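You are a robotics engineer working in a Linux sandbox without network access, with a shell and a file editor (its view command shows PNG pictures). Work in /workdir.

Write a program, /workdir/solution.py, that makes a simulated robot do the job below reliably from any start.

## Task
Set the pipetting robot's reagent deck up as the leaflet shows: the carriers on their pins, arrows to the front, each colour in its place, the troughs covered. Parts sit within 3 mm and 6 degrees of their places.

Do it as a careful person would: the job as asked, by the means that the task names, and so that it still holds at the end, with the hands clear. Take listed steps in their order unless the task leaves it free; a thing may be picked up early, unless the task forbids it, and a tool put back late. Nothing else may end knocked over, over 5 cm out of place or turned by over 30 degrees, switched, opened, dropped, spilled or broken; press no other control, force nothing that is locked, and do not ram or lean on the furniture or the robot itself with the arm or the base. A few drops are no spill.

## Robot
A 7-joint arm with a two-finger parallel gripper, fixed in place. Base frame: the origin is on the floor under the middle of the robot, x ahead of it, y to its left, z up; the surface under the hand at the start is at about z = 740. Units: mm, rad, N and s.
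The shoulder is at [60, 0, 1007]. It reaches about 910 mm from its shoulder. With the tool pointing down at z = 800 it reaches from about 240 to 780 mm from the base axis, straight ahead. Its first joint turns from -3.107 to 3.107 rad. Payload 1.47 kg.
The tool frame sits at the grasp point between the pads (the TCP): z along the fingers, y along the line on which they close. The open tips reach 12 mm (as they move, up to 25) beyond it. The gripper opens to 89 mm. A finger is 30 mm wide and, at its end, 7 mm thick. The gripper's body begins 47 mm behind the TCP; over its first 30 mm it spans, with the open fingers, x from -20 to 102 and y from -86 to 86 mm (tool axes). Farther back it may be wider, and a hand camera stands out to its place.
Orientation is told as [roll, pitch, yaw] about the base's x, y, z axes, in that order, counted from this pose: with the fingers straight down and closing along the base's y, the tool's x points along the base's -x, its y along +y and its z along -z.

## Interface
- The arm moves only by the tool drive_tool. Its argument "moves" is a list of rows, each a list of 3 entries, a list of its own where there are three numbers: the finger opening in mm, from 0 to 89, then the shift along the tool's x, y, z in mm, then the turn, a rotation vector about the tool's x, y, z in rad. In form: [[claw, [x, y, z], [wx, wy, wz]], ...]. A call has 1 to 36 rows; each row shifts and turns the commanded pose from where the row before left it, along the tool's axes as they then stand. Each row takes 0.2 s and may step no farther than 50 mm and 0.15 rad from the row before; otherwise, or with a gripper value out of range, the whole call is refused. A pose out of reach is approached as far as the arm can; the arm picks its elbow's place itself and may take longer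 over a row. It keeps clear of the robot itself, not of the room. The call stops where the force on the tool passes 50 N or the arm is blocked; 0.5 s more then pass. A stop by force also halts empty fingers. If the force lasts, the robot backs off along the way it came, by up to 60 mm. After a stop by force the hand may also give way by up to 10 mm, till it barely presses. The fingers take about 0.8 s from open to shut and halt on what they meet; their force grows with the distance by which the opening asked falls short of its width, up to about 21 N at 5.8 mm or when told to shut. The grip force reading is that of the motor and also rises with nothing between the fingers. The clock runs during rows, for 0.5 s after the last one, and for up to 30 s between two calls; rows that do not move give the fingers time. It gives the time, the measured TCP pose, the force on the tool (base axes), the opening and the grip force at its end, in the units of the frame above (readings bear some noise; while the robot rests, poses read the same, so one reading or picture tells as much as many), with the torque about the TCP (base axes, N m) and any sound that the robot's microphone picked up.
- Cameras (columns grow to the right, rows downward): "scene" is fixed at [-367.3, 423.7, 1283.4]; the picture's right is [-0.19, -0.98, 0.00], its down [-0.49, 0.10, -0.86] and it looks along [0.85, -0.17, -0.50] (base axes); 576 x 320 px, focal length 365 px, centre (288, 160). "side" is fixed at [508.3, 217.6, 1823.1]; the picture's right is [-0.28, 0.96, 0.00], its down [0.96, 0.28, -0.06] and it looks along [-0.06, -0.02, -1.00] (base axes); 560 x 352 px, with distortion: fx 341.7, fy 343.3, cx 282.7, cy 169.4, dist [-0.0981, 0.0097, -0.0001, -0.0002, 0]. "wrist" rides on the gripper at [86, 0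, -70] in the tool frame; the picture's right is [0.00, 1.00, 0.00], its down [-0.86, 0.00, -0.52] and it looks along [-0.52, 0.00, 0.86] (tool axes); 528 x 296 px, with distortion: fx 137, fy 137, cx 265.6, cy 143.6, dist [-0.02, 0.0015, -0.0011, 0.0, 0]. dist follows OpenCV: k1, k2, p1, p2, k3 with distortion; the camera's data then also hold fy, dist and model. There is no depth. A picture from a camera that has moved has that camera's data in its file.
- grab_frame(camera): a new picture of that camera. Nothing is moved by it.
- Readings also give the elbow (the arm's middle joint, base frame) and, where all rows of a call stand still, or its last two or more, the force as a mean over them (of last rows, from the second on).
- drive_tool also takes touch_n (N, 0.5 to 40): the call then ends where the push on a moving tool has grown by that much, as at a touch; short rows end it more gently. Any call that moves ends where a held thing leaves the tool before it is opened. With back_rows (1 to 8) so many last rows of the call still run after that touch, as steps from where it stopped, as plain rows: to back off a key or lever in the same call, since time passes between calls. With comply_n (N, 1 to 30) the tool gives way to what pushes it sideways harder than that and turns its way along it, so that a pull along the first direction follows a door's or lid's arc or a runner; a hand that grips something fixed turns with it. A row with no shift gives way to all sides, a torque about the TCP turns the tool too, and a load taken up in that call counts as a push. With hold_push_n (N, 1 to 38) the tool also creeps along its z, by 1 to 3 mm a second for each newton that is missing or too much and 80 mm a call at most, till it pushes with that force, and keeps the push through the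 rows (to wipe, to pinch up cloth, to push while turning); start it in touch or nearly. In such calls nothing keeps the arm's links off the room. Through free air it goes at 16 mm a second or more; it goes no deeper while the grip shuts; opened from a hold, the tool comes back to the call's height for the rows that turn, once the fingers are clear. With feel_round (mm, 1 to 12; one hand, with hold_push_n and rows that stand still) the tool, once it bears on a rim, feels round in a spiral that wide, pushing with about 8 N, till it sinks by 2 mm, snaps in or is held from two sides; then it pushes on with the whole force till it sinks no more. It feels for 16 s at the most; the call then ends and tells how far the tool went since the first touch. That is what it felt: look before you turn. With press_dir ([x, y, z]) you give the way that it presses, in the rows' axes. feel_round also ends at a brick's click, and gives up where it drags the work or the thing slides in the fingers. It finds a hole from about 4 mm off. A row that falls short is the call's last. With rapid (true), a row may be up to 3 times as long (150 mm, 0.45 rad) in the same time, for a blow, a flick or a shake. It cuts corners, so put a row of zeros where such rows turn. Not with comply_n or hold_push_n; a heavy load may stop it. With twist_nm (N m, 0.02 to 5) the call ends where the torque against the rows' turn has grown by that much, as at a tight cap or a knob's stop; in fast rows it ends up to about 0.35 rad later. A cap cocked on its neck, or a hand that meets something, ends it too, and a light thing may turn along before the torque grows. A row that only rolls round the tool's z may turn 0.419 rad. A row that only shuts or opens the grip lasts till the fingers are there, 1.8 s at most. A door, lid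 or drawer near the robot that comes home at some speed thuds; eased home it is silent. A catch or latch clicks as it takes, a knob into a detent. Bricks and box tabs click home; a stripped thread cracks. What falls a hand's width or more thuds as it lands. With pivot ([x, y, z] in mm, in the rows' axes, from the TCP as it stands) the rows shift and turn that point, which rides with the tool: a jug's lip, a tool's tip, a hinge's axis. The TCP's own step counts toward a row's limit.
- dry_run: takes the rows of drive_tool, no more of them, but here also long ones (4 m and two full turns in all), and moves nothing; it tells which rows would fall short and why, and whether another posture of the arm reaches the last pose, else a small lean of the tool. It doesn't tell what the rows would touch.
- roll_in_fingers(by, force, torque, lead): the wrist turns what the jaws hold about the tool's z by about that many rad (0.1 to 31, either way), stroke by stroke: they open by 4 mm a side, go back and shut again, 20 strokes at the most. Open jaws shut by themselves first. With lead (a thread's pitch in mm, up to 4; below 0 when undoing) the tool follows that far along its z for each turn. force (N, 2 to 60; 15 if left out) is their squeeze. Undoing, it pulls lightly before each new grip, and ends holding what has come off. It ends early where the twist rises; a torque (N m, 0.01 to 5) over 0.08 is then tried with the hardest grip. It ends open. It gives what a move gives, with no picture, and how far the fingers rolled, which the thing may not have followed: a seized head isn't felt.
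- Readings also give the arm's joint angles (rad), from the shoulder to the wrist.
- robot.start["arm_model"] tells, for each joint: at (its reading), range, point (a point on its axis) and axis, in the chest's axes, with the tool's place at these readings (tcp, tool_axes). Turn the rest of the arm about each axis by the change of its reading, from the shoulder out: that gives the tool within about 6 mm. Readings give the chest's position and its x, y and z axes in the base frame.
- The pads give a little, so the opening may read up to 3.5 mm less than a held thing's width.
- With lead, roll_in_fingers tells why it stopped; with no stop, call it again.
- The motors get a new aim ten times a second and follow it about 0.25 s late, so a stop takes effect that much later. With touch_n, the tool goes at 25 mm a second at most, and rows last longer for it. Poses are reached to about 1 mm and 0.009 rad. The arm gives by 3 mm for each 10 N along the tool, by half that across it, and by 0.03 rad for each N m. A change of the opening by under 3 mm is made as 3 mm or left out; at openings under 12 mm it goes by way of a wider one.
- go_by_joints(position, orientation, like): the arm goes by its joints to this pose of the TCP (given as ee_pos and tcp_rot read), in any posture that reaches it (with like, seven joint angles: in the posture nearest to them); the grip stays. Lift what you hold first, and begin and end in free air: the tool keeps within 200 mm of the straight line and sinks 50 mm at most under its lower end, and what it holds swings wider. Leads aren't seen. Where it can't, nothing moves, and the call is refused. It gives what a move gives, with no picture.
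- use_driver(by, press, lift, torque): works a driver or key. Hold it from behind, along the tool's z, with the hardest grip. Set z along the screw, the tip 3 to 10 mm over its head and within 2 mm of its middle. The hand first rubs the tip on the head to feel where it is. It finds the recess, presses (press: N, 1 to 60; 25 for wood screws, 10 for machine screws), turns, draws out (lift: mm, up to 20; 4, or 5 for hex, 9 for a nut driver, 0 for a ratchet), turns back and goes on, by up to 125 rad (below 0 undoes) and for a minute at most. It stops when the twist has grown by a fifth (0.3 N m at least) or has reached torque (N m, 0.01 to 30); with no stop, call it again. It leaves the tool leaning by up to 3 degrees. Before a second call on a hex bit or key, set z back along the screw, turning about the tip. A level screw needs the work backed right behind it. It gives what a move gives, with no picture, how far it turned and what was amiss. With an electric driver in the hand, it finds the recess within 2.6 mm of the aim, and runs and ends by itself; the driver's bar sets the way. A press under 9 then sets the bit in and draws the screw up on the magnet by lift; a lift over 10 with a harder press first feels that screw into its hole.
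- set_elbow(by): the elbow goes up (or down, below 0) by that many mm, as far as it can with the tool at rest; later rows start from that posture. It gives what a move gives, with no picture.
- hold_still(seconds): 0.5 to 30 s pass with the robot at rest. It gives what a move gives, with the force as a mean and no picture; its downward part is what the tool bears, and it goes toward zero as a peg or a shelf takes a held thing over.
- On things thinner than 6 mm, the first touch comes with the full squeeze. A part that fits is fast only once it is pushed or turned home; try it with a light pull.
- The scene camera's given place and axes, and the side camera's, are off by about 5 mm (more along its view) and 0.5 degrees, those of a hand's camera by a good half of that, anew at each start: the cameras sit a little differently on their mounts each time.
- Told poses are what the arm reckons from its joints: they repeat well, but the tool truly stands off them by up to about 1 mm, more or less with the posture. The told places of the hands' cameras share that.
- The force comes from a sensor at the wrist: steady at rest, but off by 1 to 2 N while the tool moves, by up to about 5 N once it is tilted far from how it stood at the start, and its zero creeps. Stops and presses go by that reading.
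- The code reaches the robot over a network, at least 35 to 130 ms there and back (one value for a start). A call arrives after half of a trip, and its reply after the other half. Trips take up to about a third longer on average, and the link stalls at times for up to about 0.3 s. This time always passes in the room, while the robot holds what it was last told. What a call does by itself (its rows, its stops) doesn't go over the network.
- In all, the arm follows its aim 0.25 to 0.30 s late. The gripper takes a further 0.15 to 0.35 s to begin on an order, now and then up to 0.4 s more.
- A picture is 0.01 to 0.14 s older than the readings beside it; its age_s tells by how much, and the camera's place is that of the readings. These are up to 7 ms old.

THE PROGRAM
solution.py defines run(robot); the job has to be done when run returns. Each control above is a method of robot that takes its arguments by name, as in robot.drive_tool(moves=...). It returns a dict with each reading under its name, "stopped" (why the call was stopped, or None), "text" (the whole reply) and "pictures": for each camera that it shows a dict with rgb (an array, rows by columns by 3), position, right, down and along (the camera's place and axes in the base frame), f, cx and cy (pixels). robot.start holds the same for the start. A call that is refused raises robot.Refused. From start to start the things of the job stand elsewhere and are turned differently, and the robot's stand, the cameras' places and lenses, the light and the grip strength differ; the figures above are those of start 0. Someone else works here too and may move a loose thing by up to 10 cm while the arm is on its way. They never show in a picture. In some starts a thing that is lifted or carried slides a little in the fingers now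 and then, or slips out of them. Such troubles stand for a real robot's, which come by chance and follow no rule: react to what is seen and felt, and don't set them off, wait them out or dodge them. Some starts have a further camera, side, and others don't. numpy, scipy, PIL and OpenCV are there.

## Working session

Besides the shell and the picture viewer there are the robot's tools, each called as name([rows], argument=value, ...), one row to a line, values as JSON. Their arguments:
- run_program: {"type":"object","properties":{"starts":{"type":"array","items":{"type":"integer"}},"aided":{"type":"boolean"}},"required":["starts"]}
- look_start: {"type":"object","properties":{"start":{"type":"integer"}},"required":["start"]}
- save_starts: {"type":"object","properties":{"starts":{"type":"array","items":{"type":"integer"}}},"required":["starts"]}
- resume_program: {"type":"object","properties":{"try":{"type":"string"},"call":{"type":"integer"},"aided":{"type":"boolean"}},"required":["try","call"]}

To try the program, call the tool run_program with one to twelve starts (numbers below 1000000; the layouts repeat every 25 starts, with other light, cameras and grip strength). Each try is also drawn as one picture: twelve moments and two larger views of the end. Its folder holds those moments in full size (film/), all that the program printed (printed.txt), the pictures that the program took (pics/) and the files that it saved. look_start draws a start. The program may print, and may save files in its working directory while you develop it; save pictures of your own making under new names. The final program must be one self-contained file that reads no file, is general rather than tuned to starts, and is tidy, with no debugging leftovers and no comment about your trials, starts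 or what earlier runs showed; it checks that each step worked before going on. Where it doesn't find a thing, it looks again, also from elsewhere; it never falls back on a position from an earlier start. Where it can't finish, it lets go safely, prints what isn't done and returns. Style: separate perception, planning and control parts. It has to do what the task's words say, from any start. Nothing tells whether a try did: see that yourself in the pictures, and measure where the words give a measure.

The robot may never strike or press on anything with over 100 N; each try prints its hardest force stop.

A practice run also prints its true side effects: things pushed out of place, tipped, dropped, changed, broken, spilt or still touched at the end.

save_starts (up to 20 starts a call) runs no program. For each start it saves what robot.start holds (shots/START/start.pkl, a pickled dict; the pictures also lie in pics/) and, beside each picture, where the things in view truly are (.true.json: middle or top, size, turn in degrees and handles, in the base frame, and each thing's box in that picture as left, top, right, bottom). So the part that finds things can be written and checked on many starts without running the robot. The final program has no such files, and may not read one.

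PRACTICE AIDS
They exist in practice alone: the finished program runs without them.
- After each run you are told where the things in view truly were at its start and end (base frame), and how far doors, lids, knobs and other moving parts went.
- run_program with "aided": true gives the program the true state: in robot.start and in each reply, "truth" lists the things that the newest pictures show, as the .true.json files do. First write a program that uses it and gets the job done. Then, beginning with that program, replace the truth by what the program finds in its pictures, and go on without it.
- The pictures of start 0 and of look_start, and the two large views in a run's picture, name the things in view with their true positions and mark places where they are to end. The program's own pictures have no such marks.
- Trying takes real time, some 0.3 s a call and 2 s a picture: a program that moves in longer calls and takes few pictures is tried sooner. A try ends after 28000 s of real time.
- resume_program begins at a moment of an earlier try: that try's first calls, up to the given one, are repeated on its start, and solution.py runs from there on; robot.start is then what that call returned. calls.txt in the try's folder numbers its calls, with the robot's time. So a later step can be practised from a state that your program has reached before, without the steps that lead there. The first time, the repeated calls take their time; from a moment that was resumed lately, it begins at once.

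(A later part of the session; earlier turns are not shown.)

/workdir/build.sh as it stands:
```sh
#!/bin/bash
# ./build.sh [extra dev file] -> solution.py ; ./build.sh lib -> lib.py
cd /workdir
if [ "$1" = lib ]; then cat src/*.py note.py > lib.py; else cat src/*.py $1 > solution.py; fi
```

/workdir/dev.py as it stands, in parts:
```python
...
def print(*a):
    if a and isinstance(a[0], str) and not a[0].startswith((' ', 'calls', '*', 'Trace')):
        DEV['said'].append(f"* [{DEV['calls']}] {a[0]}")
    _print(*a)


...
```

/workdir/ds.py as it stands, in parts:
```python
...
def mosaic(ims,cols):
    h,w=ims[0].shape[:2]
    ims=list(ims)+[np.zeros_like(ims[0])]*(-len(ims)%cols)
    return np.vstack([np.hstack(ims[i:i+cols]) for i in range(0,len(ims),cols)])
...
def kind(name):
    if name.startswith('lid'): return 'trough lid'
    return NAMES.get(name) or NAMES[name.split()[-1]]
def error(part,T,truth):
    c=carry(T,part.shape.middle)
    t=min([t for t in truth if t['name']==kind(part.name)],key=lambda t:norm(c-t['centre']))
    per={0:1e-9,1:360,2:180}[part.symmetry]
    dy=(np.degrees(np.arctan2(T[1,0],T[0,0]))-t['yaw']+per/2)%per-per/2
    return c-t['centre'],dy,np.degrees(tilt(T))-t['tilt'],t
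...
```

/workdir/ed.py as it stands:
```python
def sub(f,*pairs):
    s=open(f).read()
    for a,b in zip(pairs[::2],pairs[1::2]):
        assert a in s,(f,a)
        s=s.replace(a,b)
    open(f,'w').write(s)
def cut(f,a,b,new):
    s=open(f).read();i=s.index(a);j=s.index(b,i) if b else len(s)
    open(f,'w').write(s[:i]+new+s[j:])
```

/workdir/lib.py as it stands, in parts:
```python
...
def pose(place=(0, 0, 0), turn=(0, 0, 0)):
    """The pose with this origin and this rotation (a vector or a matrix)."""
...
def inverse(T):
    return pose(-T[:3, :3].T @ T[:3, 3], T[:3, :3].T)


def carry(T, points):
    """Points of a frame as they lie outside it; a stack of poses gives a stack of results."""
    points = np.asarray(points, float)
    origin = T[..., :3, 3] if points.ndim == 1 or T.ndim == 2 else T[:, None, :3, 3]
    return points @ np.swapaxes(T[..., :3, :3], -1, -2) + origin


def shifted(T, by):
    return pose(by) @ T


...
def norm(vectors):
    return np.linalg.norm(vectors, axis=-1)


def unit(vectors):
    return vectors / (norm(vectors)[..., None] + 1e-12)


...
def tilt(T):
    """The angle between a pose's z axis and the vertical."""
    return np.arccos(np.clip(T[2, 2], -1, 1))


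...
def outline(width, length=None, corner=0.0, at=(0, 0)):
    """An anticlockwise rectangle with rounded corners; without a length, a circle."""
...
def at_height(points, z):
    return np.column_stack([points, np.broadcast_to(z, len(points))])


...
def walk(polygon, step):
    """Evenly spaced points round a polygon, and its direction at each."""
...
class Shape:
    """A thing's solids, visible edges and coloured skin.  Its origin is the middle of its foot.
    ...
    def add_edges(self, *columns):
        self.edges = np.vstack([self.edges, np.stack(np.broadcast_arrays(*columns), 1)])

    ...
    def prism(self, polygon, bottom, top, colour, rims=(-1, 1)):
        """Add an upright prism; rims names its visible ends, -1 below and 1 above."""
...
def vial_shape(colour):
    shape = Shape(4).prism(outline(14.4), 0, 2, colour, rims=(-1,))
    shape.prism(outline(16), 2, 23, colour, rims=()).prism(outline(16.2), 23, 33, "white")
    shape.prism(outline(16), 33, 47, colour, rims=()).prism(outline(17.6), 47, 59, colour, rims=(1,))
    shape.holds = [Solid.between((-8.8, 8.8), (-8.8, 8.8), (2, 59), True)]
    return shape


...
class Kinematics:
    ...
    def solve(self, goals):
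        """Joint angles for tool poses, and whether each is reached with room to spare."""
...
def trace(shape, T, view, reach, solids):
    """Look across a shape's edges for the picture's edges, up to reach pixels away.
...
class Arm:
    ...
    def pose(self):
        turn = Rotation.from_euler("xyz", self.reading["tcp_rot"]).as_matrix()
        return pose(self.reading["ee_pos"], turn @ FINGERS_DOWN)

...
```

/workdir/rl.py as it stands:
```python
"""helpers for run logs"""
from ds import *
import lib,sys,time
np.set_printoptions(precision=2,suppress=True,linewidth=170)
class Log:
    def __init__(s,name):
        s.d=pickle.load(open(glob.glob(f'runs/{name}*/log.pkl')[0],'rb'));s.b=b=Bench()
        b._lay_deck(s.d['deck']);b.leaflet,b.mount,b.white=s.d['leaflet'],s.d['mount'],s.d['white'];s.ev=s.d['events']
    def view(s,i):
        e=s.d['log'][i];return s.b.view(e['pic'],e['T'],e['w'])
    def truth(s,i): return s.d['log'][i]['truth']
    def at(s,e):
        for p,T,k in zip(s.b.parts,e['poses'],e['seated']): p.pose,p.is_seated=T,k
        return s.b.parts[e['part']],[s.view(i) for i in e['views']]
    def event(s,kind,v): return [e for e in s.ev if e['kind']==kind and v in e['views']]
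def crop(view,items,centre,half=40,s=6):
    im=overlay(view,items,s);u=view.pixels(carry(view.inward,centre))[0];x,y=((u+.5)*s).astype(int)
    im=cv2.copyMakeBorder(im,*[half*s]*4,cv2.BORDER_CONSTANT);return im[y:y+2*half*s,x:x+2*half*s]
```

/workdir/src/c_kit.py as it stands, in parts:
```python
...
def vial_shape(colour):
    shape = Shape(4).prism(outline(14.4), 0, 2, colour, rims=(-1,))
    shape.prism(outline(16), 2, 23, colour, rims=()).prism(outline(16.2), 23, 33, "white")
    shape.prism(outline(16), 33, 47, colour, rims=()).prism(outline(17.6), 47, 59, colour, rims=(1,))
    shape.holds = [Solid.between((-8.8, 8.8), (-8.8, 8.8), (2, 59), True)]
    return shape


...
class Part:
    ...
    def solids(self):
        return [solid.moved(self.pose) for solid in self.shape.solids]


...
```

```bash
cd /workdir && export OMP_NUM_THREADS=1 OPENBLAS_NUM_THREADS=1 && cat > q4.py <<'E'
from rl import *
L=Log('009');ims=[]
for v in (178,205,247,332,135,172):
    e=L.event('in hand',v)[0];p,(V,)=L.at(e);ex=e['more'][0]
    d,dy,dt,t=error(p,ex,L.truth(v));T=shifted(ex,-d)
    if v in(178,135):print(t)
    ims.append(crop(V,[(p.shape,T)],carry(T,p.shape.middle),36,7))
cv2.imwrite('v/a.png',mosaic(ims,3))
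E
python q4.py
```

```text
{'name': 'dye vial', 'centre': [371.0, -70.0, 842.0], 'size': [18.0, 18.0, 59.0], 'yaw': 122.0, 'tilt': 1, 'foot_top_z': [813.0, 872.0]}
{'name': 'trough lid', 'centre': [389.0, 12.0, 858.0], 'size': [28.0, 58.0, 23.0], 'yaw': 90.0, 'tilt': 1, 'foot_top_z': [846.0, 870.0]}
```

View /workdir/v/a.png

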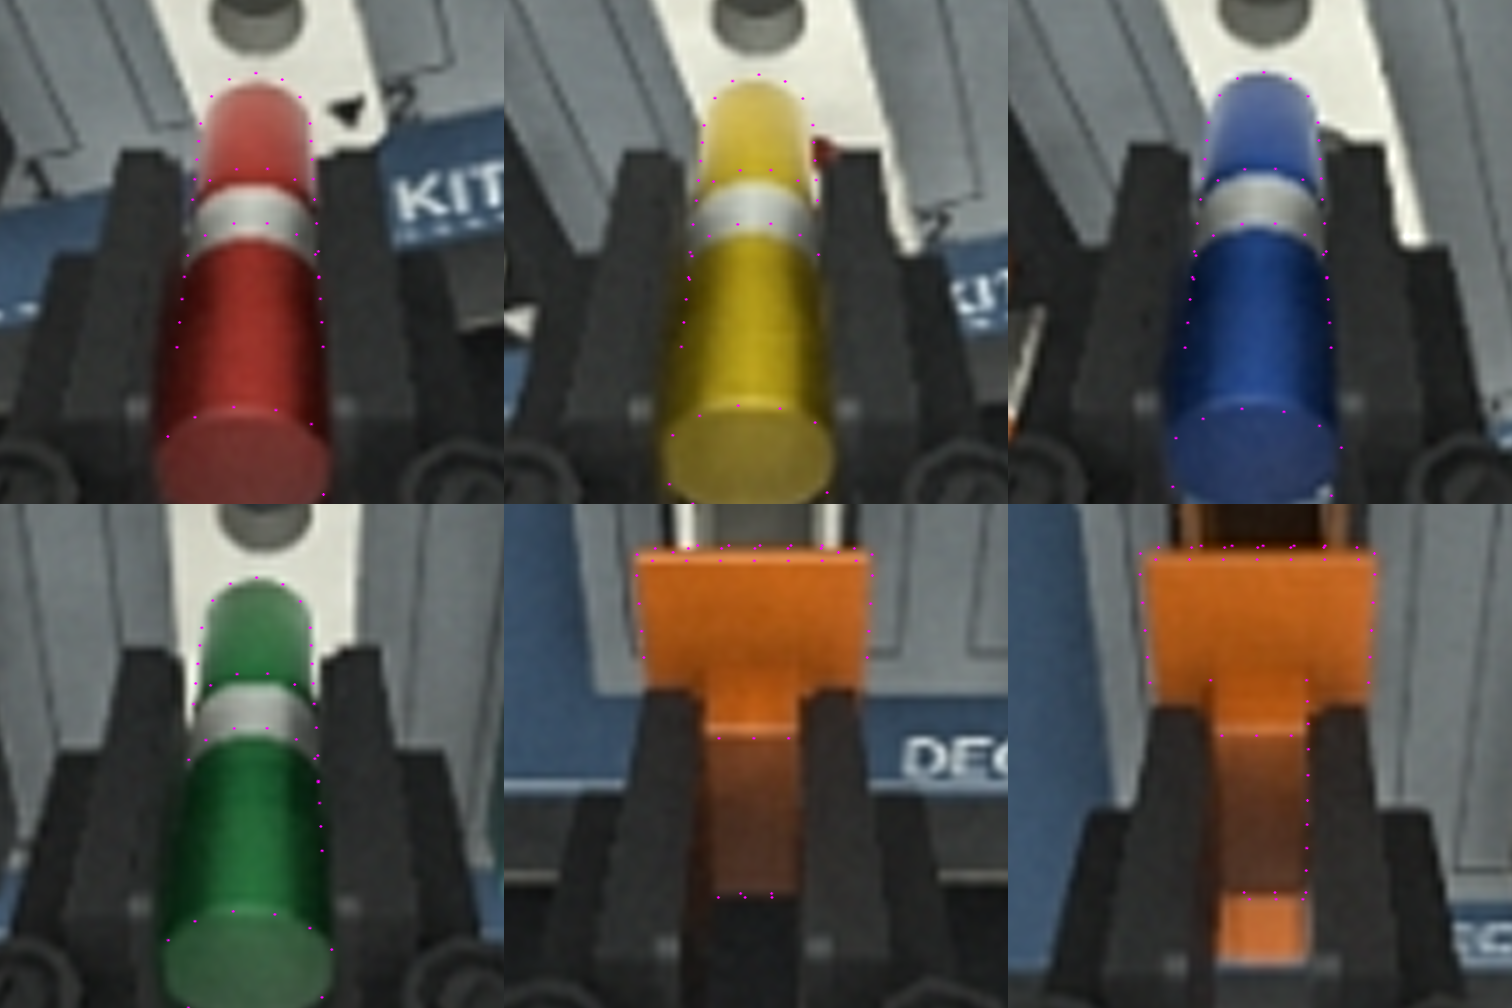

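```bash
cd /workdir && export OMP_NUM_THREADS=1 OPENBLAS_NUM_THREADS=1 && cat > q5.py <<'E'
from rl import *
L=Log('009')
rings={'foot':(14.4,0,-1),'band0':(16.2,25.5,0),'band1':(16.2,35.5,0),'cap0':(17.6,47,0),'top':(17.6,59,1)}
acc={k:[] for k in list(rings)+['body','cap']}
n=0
for i,e in enumerate(L.d['log']):
    ts=[t for t in e['truth'] if t['name']=='dye vial' and t['tilt']<=1 and norm(np.array(t['centre'])-e['pic']['position'])<175]
    if not ts: continue
    V=L.view(i)
    for t in ts:
        T=pose(np.array(t['centre'])-[0,0,29.5]);n+=1
        seated=abs(t['centre'][2]-797)<2 and abs(carry(inverse(L.b.deck),t['centre'])[0])<5
        base=vial_shape('red')
        for k in acc:
            if seated and k=='foot':continue
            s=Shape(2);s.solids=base.solids
            if k in rings:
                d,z,side=rings[k];pts,al=walk(outline(d),2);al=at_height(al,0)
                s.add_edges(at_height(pts,z),al,side*Z if side else np.cross(al,Z),np.cross(al,Z))
            else:
                s.prism(outline(16 if k=='body' else 17.6),*((16,46) if k=='body' else (48,58)),'red',rims=())
            P,sl,off,w=trace(s,T,V,2.5,[])
            if not len(P):continue
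            Pw=carry(V.frame,P);g=sl@V.inward[:3,:3];rad=unit((Pw-T[:3,3])*[1,1,0])
            acc[k].append(np.column_stack([g[:,2],(g*rad).sum(1),off,w]))
print(n)
for k,a in acc.items():
    a=np.vstack(a);x=np.zeros(2)
    for _ in range(6):
        w=a[:,3]/(1+((a[:,2]-a[:,:2]@x)/.7)**2);A=a[:,:2].T*w
        x=np.linalg.solve(A@a[:,:2]+np.eye(2)*.5,A@a[:,2])
    print(k,len(a),'dz,dr',x,'w',a[:,3].mean().round(2),'rms',np.sqrt((w*(a[:,2]-a[:,:2]@x)**2).sum()/w.sum()).round(2))
ims=[]
for i in (175,176,177,202,203,204):
    V=L.view(i);t=min([t for t in L.truth(i) if t['name']=='dye vial'],key=lambda t:norm(V.eye-t['centre']))
    T=pose(np.array(t['centre'])-[0,0,29.5]);ims.append(crop(V,[(vial_shape('red'),T)],np.array(t['centre']),30,8))
cv2.imwrite('v/a.png',mosaic(ims,3))
E
python q5.py
```

```text
92
foot 195 dz,dr [1.19 0.05] w 0.88 rms 0.39
band0 162 dz,dr [-0.55 -0.26] w 0.99 rms 0.33
band1 184 dz,dr [-1.45 -0.59] w 0.99 rms 0.35
cap0 228 dz,dr [-0.41  0.54] w 0.52 rms 0.6
top 1762 dz,dr [-0.33  0.12] w 0.95 rms 0.45
body 1703 dz,dr [-0.    0.11] w 0.96 rms 0.57
cap 585 dz,dr [-0.    0.11] w 0.97 rms 0.39Traceback (most recent call last):
  File "/workdir/q5.py", line 37, in <module>
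    cv2.imwrite('v/a.png',mosaic(ims,3))
                          ~~~~~~^^^^^^^
  File "/workdir/ds.py", line 8, in mosaic
    return np.vstack([np.hstack(ims[i:i+cols]) for i in range(0,len(ims),cols)])
                      ~~~~~~~~~^^^^^^^^^^^^^^^
    return _nx.concatenate(arrs, 1, dtype=dtype, casting=casting)
           ~~~~~~~~~~~~~~~^^^^^^^^^^^^^^^^^^^^^^^^^^^^^^^^^^^^^^^
ValueError: all the input array dimensions except for the concatenation axis must match exactly, but along dimension 0, the array at index 0 has size 0 and the array at index 1 has size 480
```

View /workdir/v/a.png

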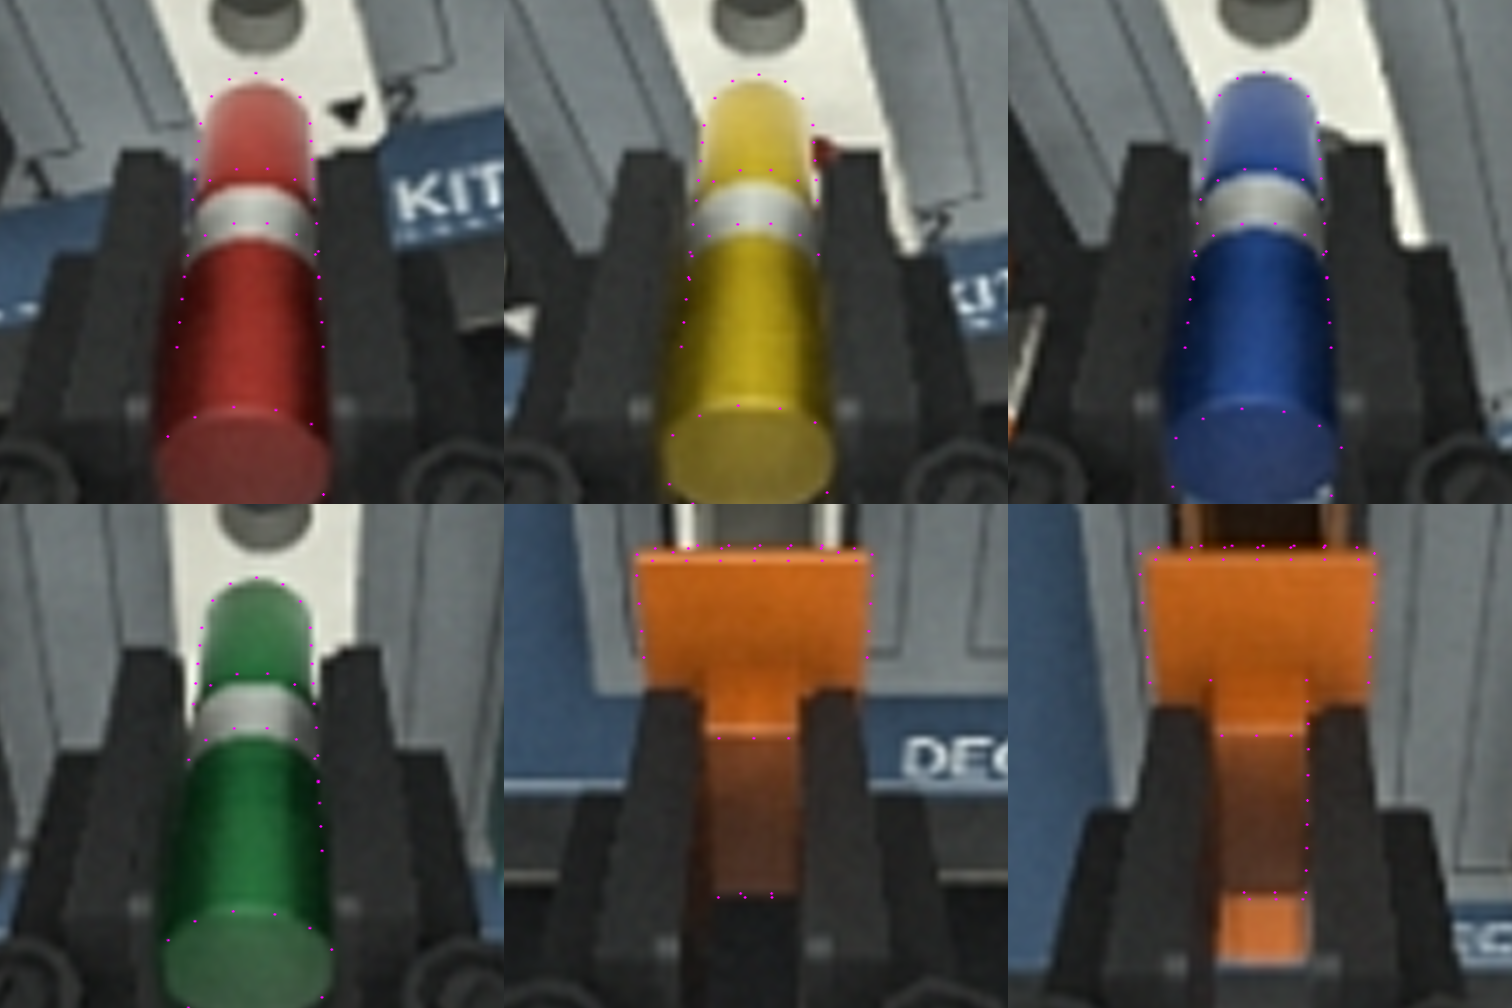

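```bash
cd /workdir && export OMP_NUM_THREADS=1 OPENBLAS_NUM_THREADS=1 && cat > q6.py <<'E'
from rl import *
L=Log('009');ims=[]
for i in (215,216,217,218,276,277):
    V=L.view(i);t=min([t for t in L.truth(i) if t['name']=='dye vial' and t['tilt']>60],key=lambda t:norm(V.eye-t['centre']))
    print(t,norm(V.eye-t['centre']))
    ims.append(crop(V,[],np.array(t['centre']),40,6))
cv2.imwrite('v/a.png',mosaic(ims,3))
E
python q6.py
```

```text
{'name': 'dye vial', 'centre': [420.0, -76.0, 791.0], 'size': [18.0, 18.0, 59.0], 'yaw': 74.0, 'tilt': 89, 'foot_top_z': [779.0, 804.0]} 149.34468924716433
{'name': 'dye vial', 'centre': [420.0, -76.0, 791.0], 'size': [18.0, 18.0, 59.0], 'yaw': 74.0, 'tilt': 89, 'foot_top_z': [779.0, 804.0]} 150.41920039131423
{'name': 'dye vial', 'centre': [420.0, -76.0, 791.0], 'size': [18.0, 18.0, 59.0], 'yaw': 74.0, 'tilt': 89, 'foot_top_z': [779.0, 804.0]} 167.74431693346926
{'name': 'dye vial', 'centre': [436.0, -213.0, 861.0], 'size': [18.0, 18.0, 59.0], 'yaw': 17.0, 'tilt': 94, 'foot_top_z': [846.0, 875.0]} 115.84429599309927
{'name': 'dye vial', 'centre': [385.0, -70.0, 791.0], 'size': [18.0, 18.0, 59.0], 'yaw': 89.0, 'tilt': 89, 'foot_top_z': [780.0, 802.0]} 156.01346472327796
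{'name': 'dye vial', 'centre': [385.0, -70.0, 791.0], 'size': [18.0, 18.0, 59.0], 'yaw': 89.0, 'tilt': 89, 'foot_top_z': [780.0, 802.0]} 169.35654082965596
```

View /workdir/v/a.png

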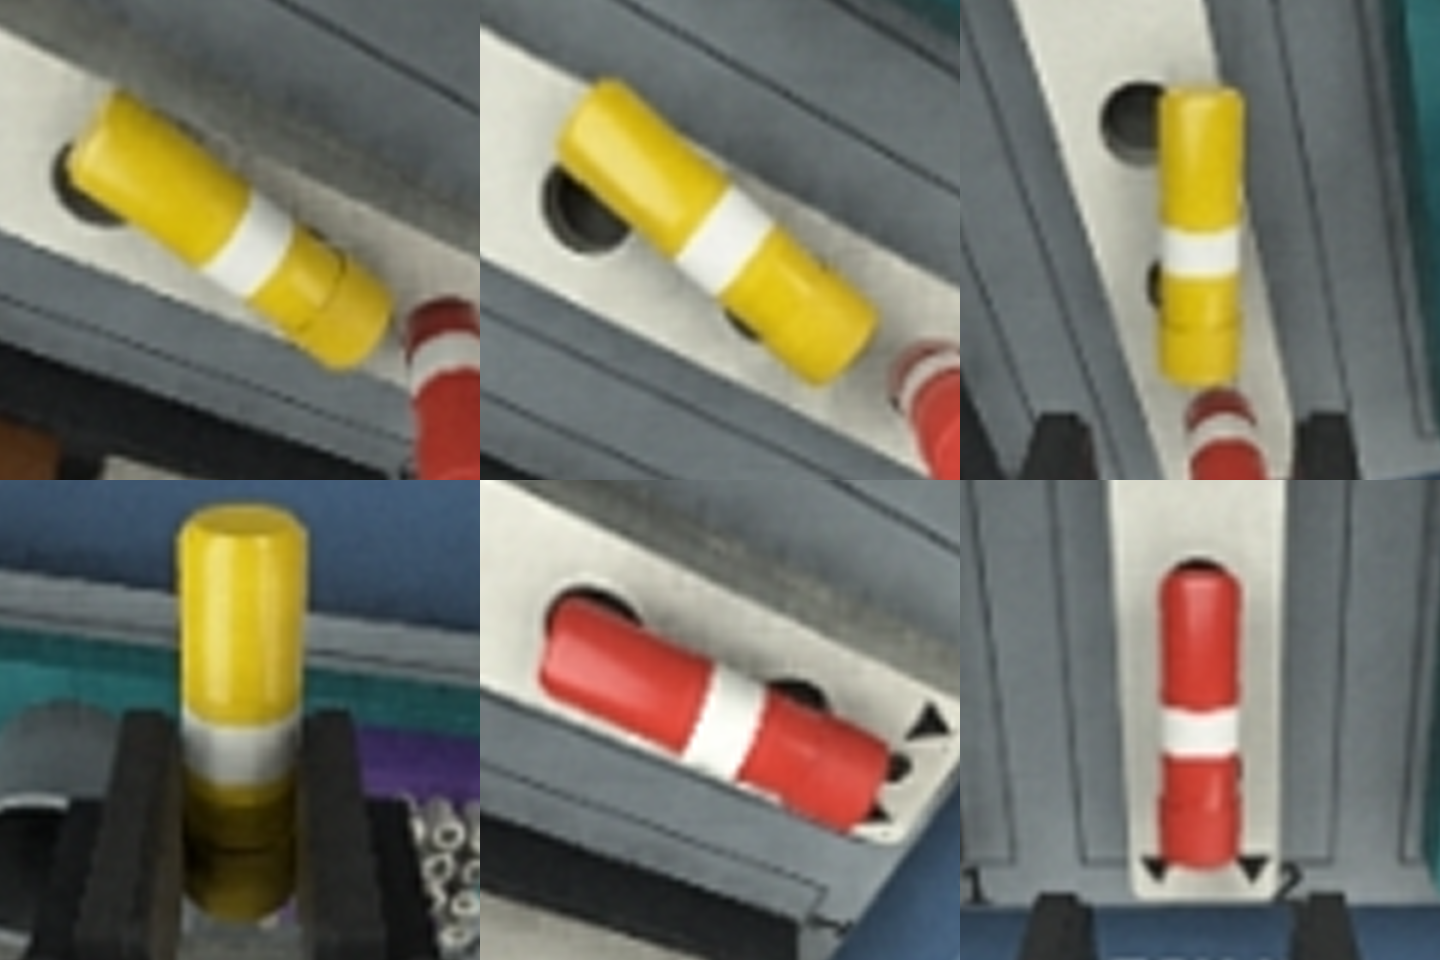

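```bash
cd /workdir && export OMP_NUM_THREADS=1 OPENBLAS_NUM_THREADS=1 && python - <<'E'
from ed import *
sub('src/c_kit.py','prism(outline(14.4), 0, 2,','prism(outline(12.4), 0, 2,','outline(16), 2, 23,','outline(16), 2, 25,','outline(16.2), 23, 33,','outline(16.2), 25, 35,','outline(16), 33, 47,','outline(16), 35, 47,')
E
./build.sh lib; cat > q5.py <<'E'
from rl import *
import collections,copy
acc=collections.defaultdict(list)
for name in sys.argv[1:]:
  L=Log(name);seen=set()
  for e in L.ev:
    if e['kind'] not in('find','confirm') or e['T'] is None or len(e['views'])>3: continue
    p,Vs=L.at(e)
    if tilt(e['T'])>.02: continue
    for i,V in zip(e['views'],Vs):
        if (i,e['part']) in seen or not L.truth(i): continue
        seen.add((i,e['part']))
        try:d,dy,dt,t=error(p,e['T'],L.truth(i))
        except ValueError: continue
        if norm(d)>4 or t['tilt']>1 or norm(V.eye-t['centre'])>220: continue
        T=shifted(e['T'],-d);so=L.b.solids(p);E=p.shape.edges
        keys=[(round(r[0,2],1),bool(r[2]@r[3]>.99)) if abs(r[1,2])<.5 else ('up',int(r[0,2]//12)) for r in E]
        for k in set(keys):
            s=copy.copy(p.shape);s.edges=E[[x==k for x in keys]]
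            P,sl,off,w=trace(s,T,V,2,so)
            if not len(P):continue
            Pl=carry(inverse(T),carry(V.frame,P));g=sl@V.inward[:3,:3]@T[:3,:3]
            j=norm(Pl[:,None]-s.edges[:,0]).argmin(1);r=s.edges[j]
            out=np.cross(r[:,1],Z) if k[0]!='up' else unit(r[:,2]+r[:,3])
            acc[(kind(p.name),str(k))].append(np.column_stack([g[:,2],(g*out).sum(1),off,w]))
for k,a in sorted(acc.items()):
    a=np.vstack(a);x=np.zeros(2)
    if len(a)<25: continue
    for _ in range(6):
        w=a[:,3]/(1+((a[:,2]-a[:,:2]@x)/.7)**2);A=a[:,:2].T*w
        x=np.linalg.solve(A@a[:,:2]+np.eye(2)*.5,A@a[:,2])
    print(k,len(a),'dz,dr',x,'w',a[:,3].mean().round(2),'rms',np.sqrt((w*(a[:,2]-a[:,:2]@x)**2).sum()/w.sum()).round(2))
E
python q5.py 009
```

```text
('dye vial', "('up', 0)") 126 dz,dr [-0.  -0.1] w 0.89 rms 0.5
('dye vial', "('up', 1)") 194 dz,dr [-0.   -0.13] w 0.96 rms 0.48
('dye vial', "('up', 2)") 129 dz,dr [0.   0.04] w 0.98 rms 0.46
('dye vial', "('up', 3)") 137 dz,dr [-0.    0.24] w 0.95 rms 0.46
('dye vial', "('up', 4)") 198 dz,dr [-0.    0.07] w 0.96 rms 0.37
('dye vial', '(np.float64(25.0), False)') 152 dz,dr [ 0.35 -0.11] w 0.99 rms 0.34
('dye vial', '(np.float64(35.0), False)') 240 dz,dr [0.33 0.15] w 0.97 rms 0.44
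('dye vial', '(np.float64(59.0), False)') 462 dz,dr [-0.26  0.09] w 0.95 rms 0.4
('pipette tip rack', "('up', 1)") 29 dz,dr [ 0.   -0.11] w 0.84 rms 0.46
('pipette tip rack', '(np.float64(0.0), False)') 33 dz,dr [-0.36 -0.32] w 0.84 rms 0.35
('pipette tip rack', '(np.float64(36.0), False)') 237 dz,dr [-1.23 -0.02] w 0.92 rms 0.49
('reagent trough', "('up', 0)") 51 dz,dr [ 0.   -0.33] w 0.92 rms 0.38
('reagent trough', "('up', 1)") 102 dz,dr [-0.   -0.07] w 0.95 rms 0.39
('reagent trough', "('up', 2)") 80 dz,dr [ 0.  -0.2] w 0.92 rms 0.42
('reagent trough', "('up', 3)") 40 dz,dr [ 0.   -0.16] w 0.93 rms 0.45
('reagent trough', '(np.float64(0.0), False)') 123 dz,dr [ 0.8  -0.45] w 0.93 rms 0.23
('reagent trough', '(np.float64(40.0), False)') 636 dz,dr [-0.28 -0.02] w 0.97 rms 0.47
('reagent trough', '(np.float64(40.0), True)') 531 dz,dr [-0.16 -0.06] w 0.99 rms 0.38
('tip carrier', "('up', 0)") 42 dz,dr [ 0.   -0.73] w 0.89 rms 0.58
('tip carrier', '(np.float64(0.0), False)') 677 dz,dr [0.46 0.27] w 0.94 rms 0.16
('tip carrier', '(np.float64(20.0), False)') 2521 dz,dr [-0.17  0.03] w 0.96 rms 0.22
('tip carrier', '(np.float64(20.0), True)') 2853 dz,dr [-0.21  0.04] w 0.98 rms 0.25
('trough carrier', "('up', 0)") 100 dz,dr [0.  0.2] w 0.83 rms 0.45
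('trough carrier', "('up', 1)") 50 dz,dr [-0.   0.3] w 0.75 rms 0.56
('trough carrier', '(np.float64(0.0), False)') 167 dz,dr [-0.02  0.14] w 0.93 rms 0.18
('trough carrier', '(np.float64(20.0), False)') 2703 dz,dr [-0.79  0.11] w 0.77 rms 0.33
('trough carrier', '(np.float64(20.0), True)') 3276 dz,dr [-0.83  0.02] w 0.97 rms 0.27
('trough lid', "('up', 0)") 70 dz,dr [ 0.   -0.26] w 0.95 rms 0.47
('trough lid', "('up', 1)") 198 dz,dr [-0.   -0.17] w 0.72 rms 0.56
('trough lid', '(np.float64(10.0), False)') 1641 dz,dr [-0.54  0.21] w 0.99 rms 0.41
('trough lid', '(np.float64(23.0), False)') 762 dz,dr [-0.39 -0.04] w 0.91 rms 0.46
('trough lid', '(np.float64(7.0), False)') 368 dz,dr [ 1.47 -0.  ] w 0.98 rms 0.44
('used tip cup', "('up', 0)") 28 dz,dr [-0.  -0.1] w 0.93 rms 0.35
('used tip cup', "('up', 1)") 65 dz,dr [ 0.   -0.11] w 0.93 rms 0.39
('used tip cup', "('up', 2)") 50 dz,dr [ 0.   -0.11] w 0.94 rms 0.38
('used tip cup', "('up', 3)") 75 dz,dr [ 0.   -0.37] w 0.96 rms 0.45
('used tip cup', "('up', 4)") 25 dz,dr [ 0.   -0.19] w 0.98 rms 0.4
('used tip cup', '(np.float64(0.0), False)') 40 dz,dr [ 0.7  -0.33] w 0.94 rms 0.31
('used tip cup', '(np.float64(54.0), False)') 309 dz,dr [0.13 0.06] w 0.98 rms 0.43
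('used tip cup', '(np.float64(54.0), True)') 270 dz,dr [ 0.17 -0.03] w 0.99 rms 0.36
('vial carrier', "('up', 0)") 132 dz,dr [-0.    0.03] w 0.92 rms 0.4
('vial carrier', "('up', 1)") 58 dz,dr [0.   0.09] w 0.99 rms 0.28
('vial carrier', '(np.float64(0.0), False)') 762 dz,dr [-0.71 -0.26] w 0.76 rms 0.29
('vial carrier', '(np.float64(20.0), False)') 3888 dz,dr [-0.38  0.13] w 0.99 rms 0.23
('vial carrier', '(np.float64(20.0), True)') 3494 dz,dr [-0.25 -0.11] w 0.99 rms 0.22
```

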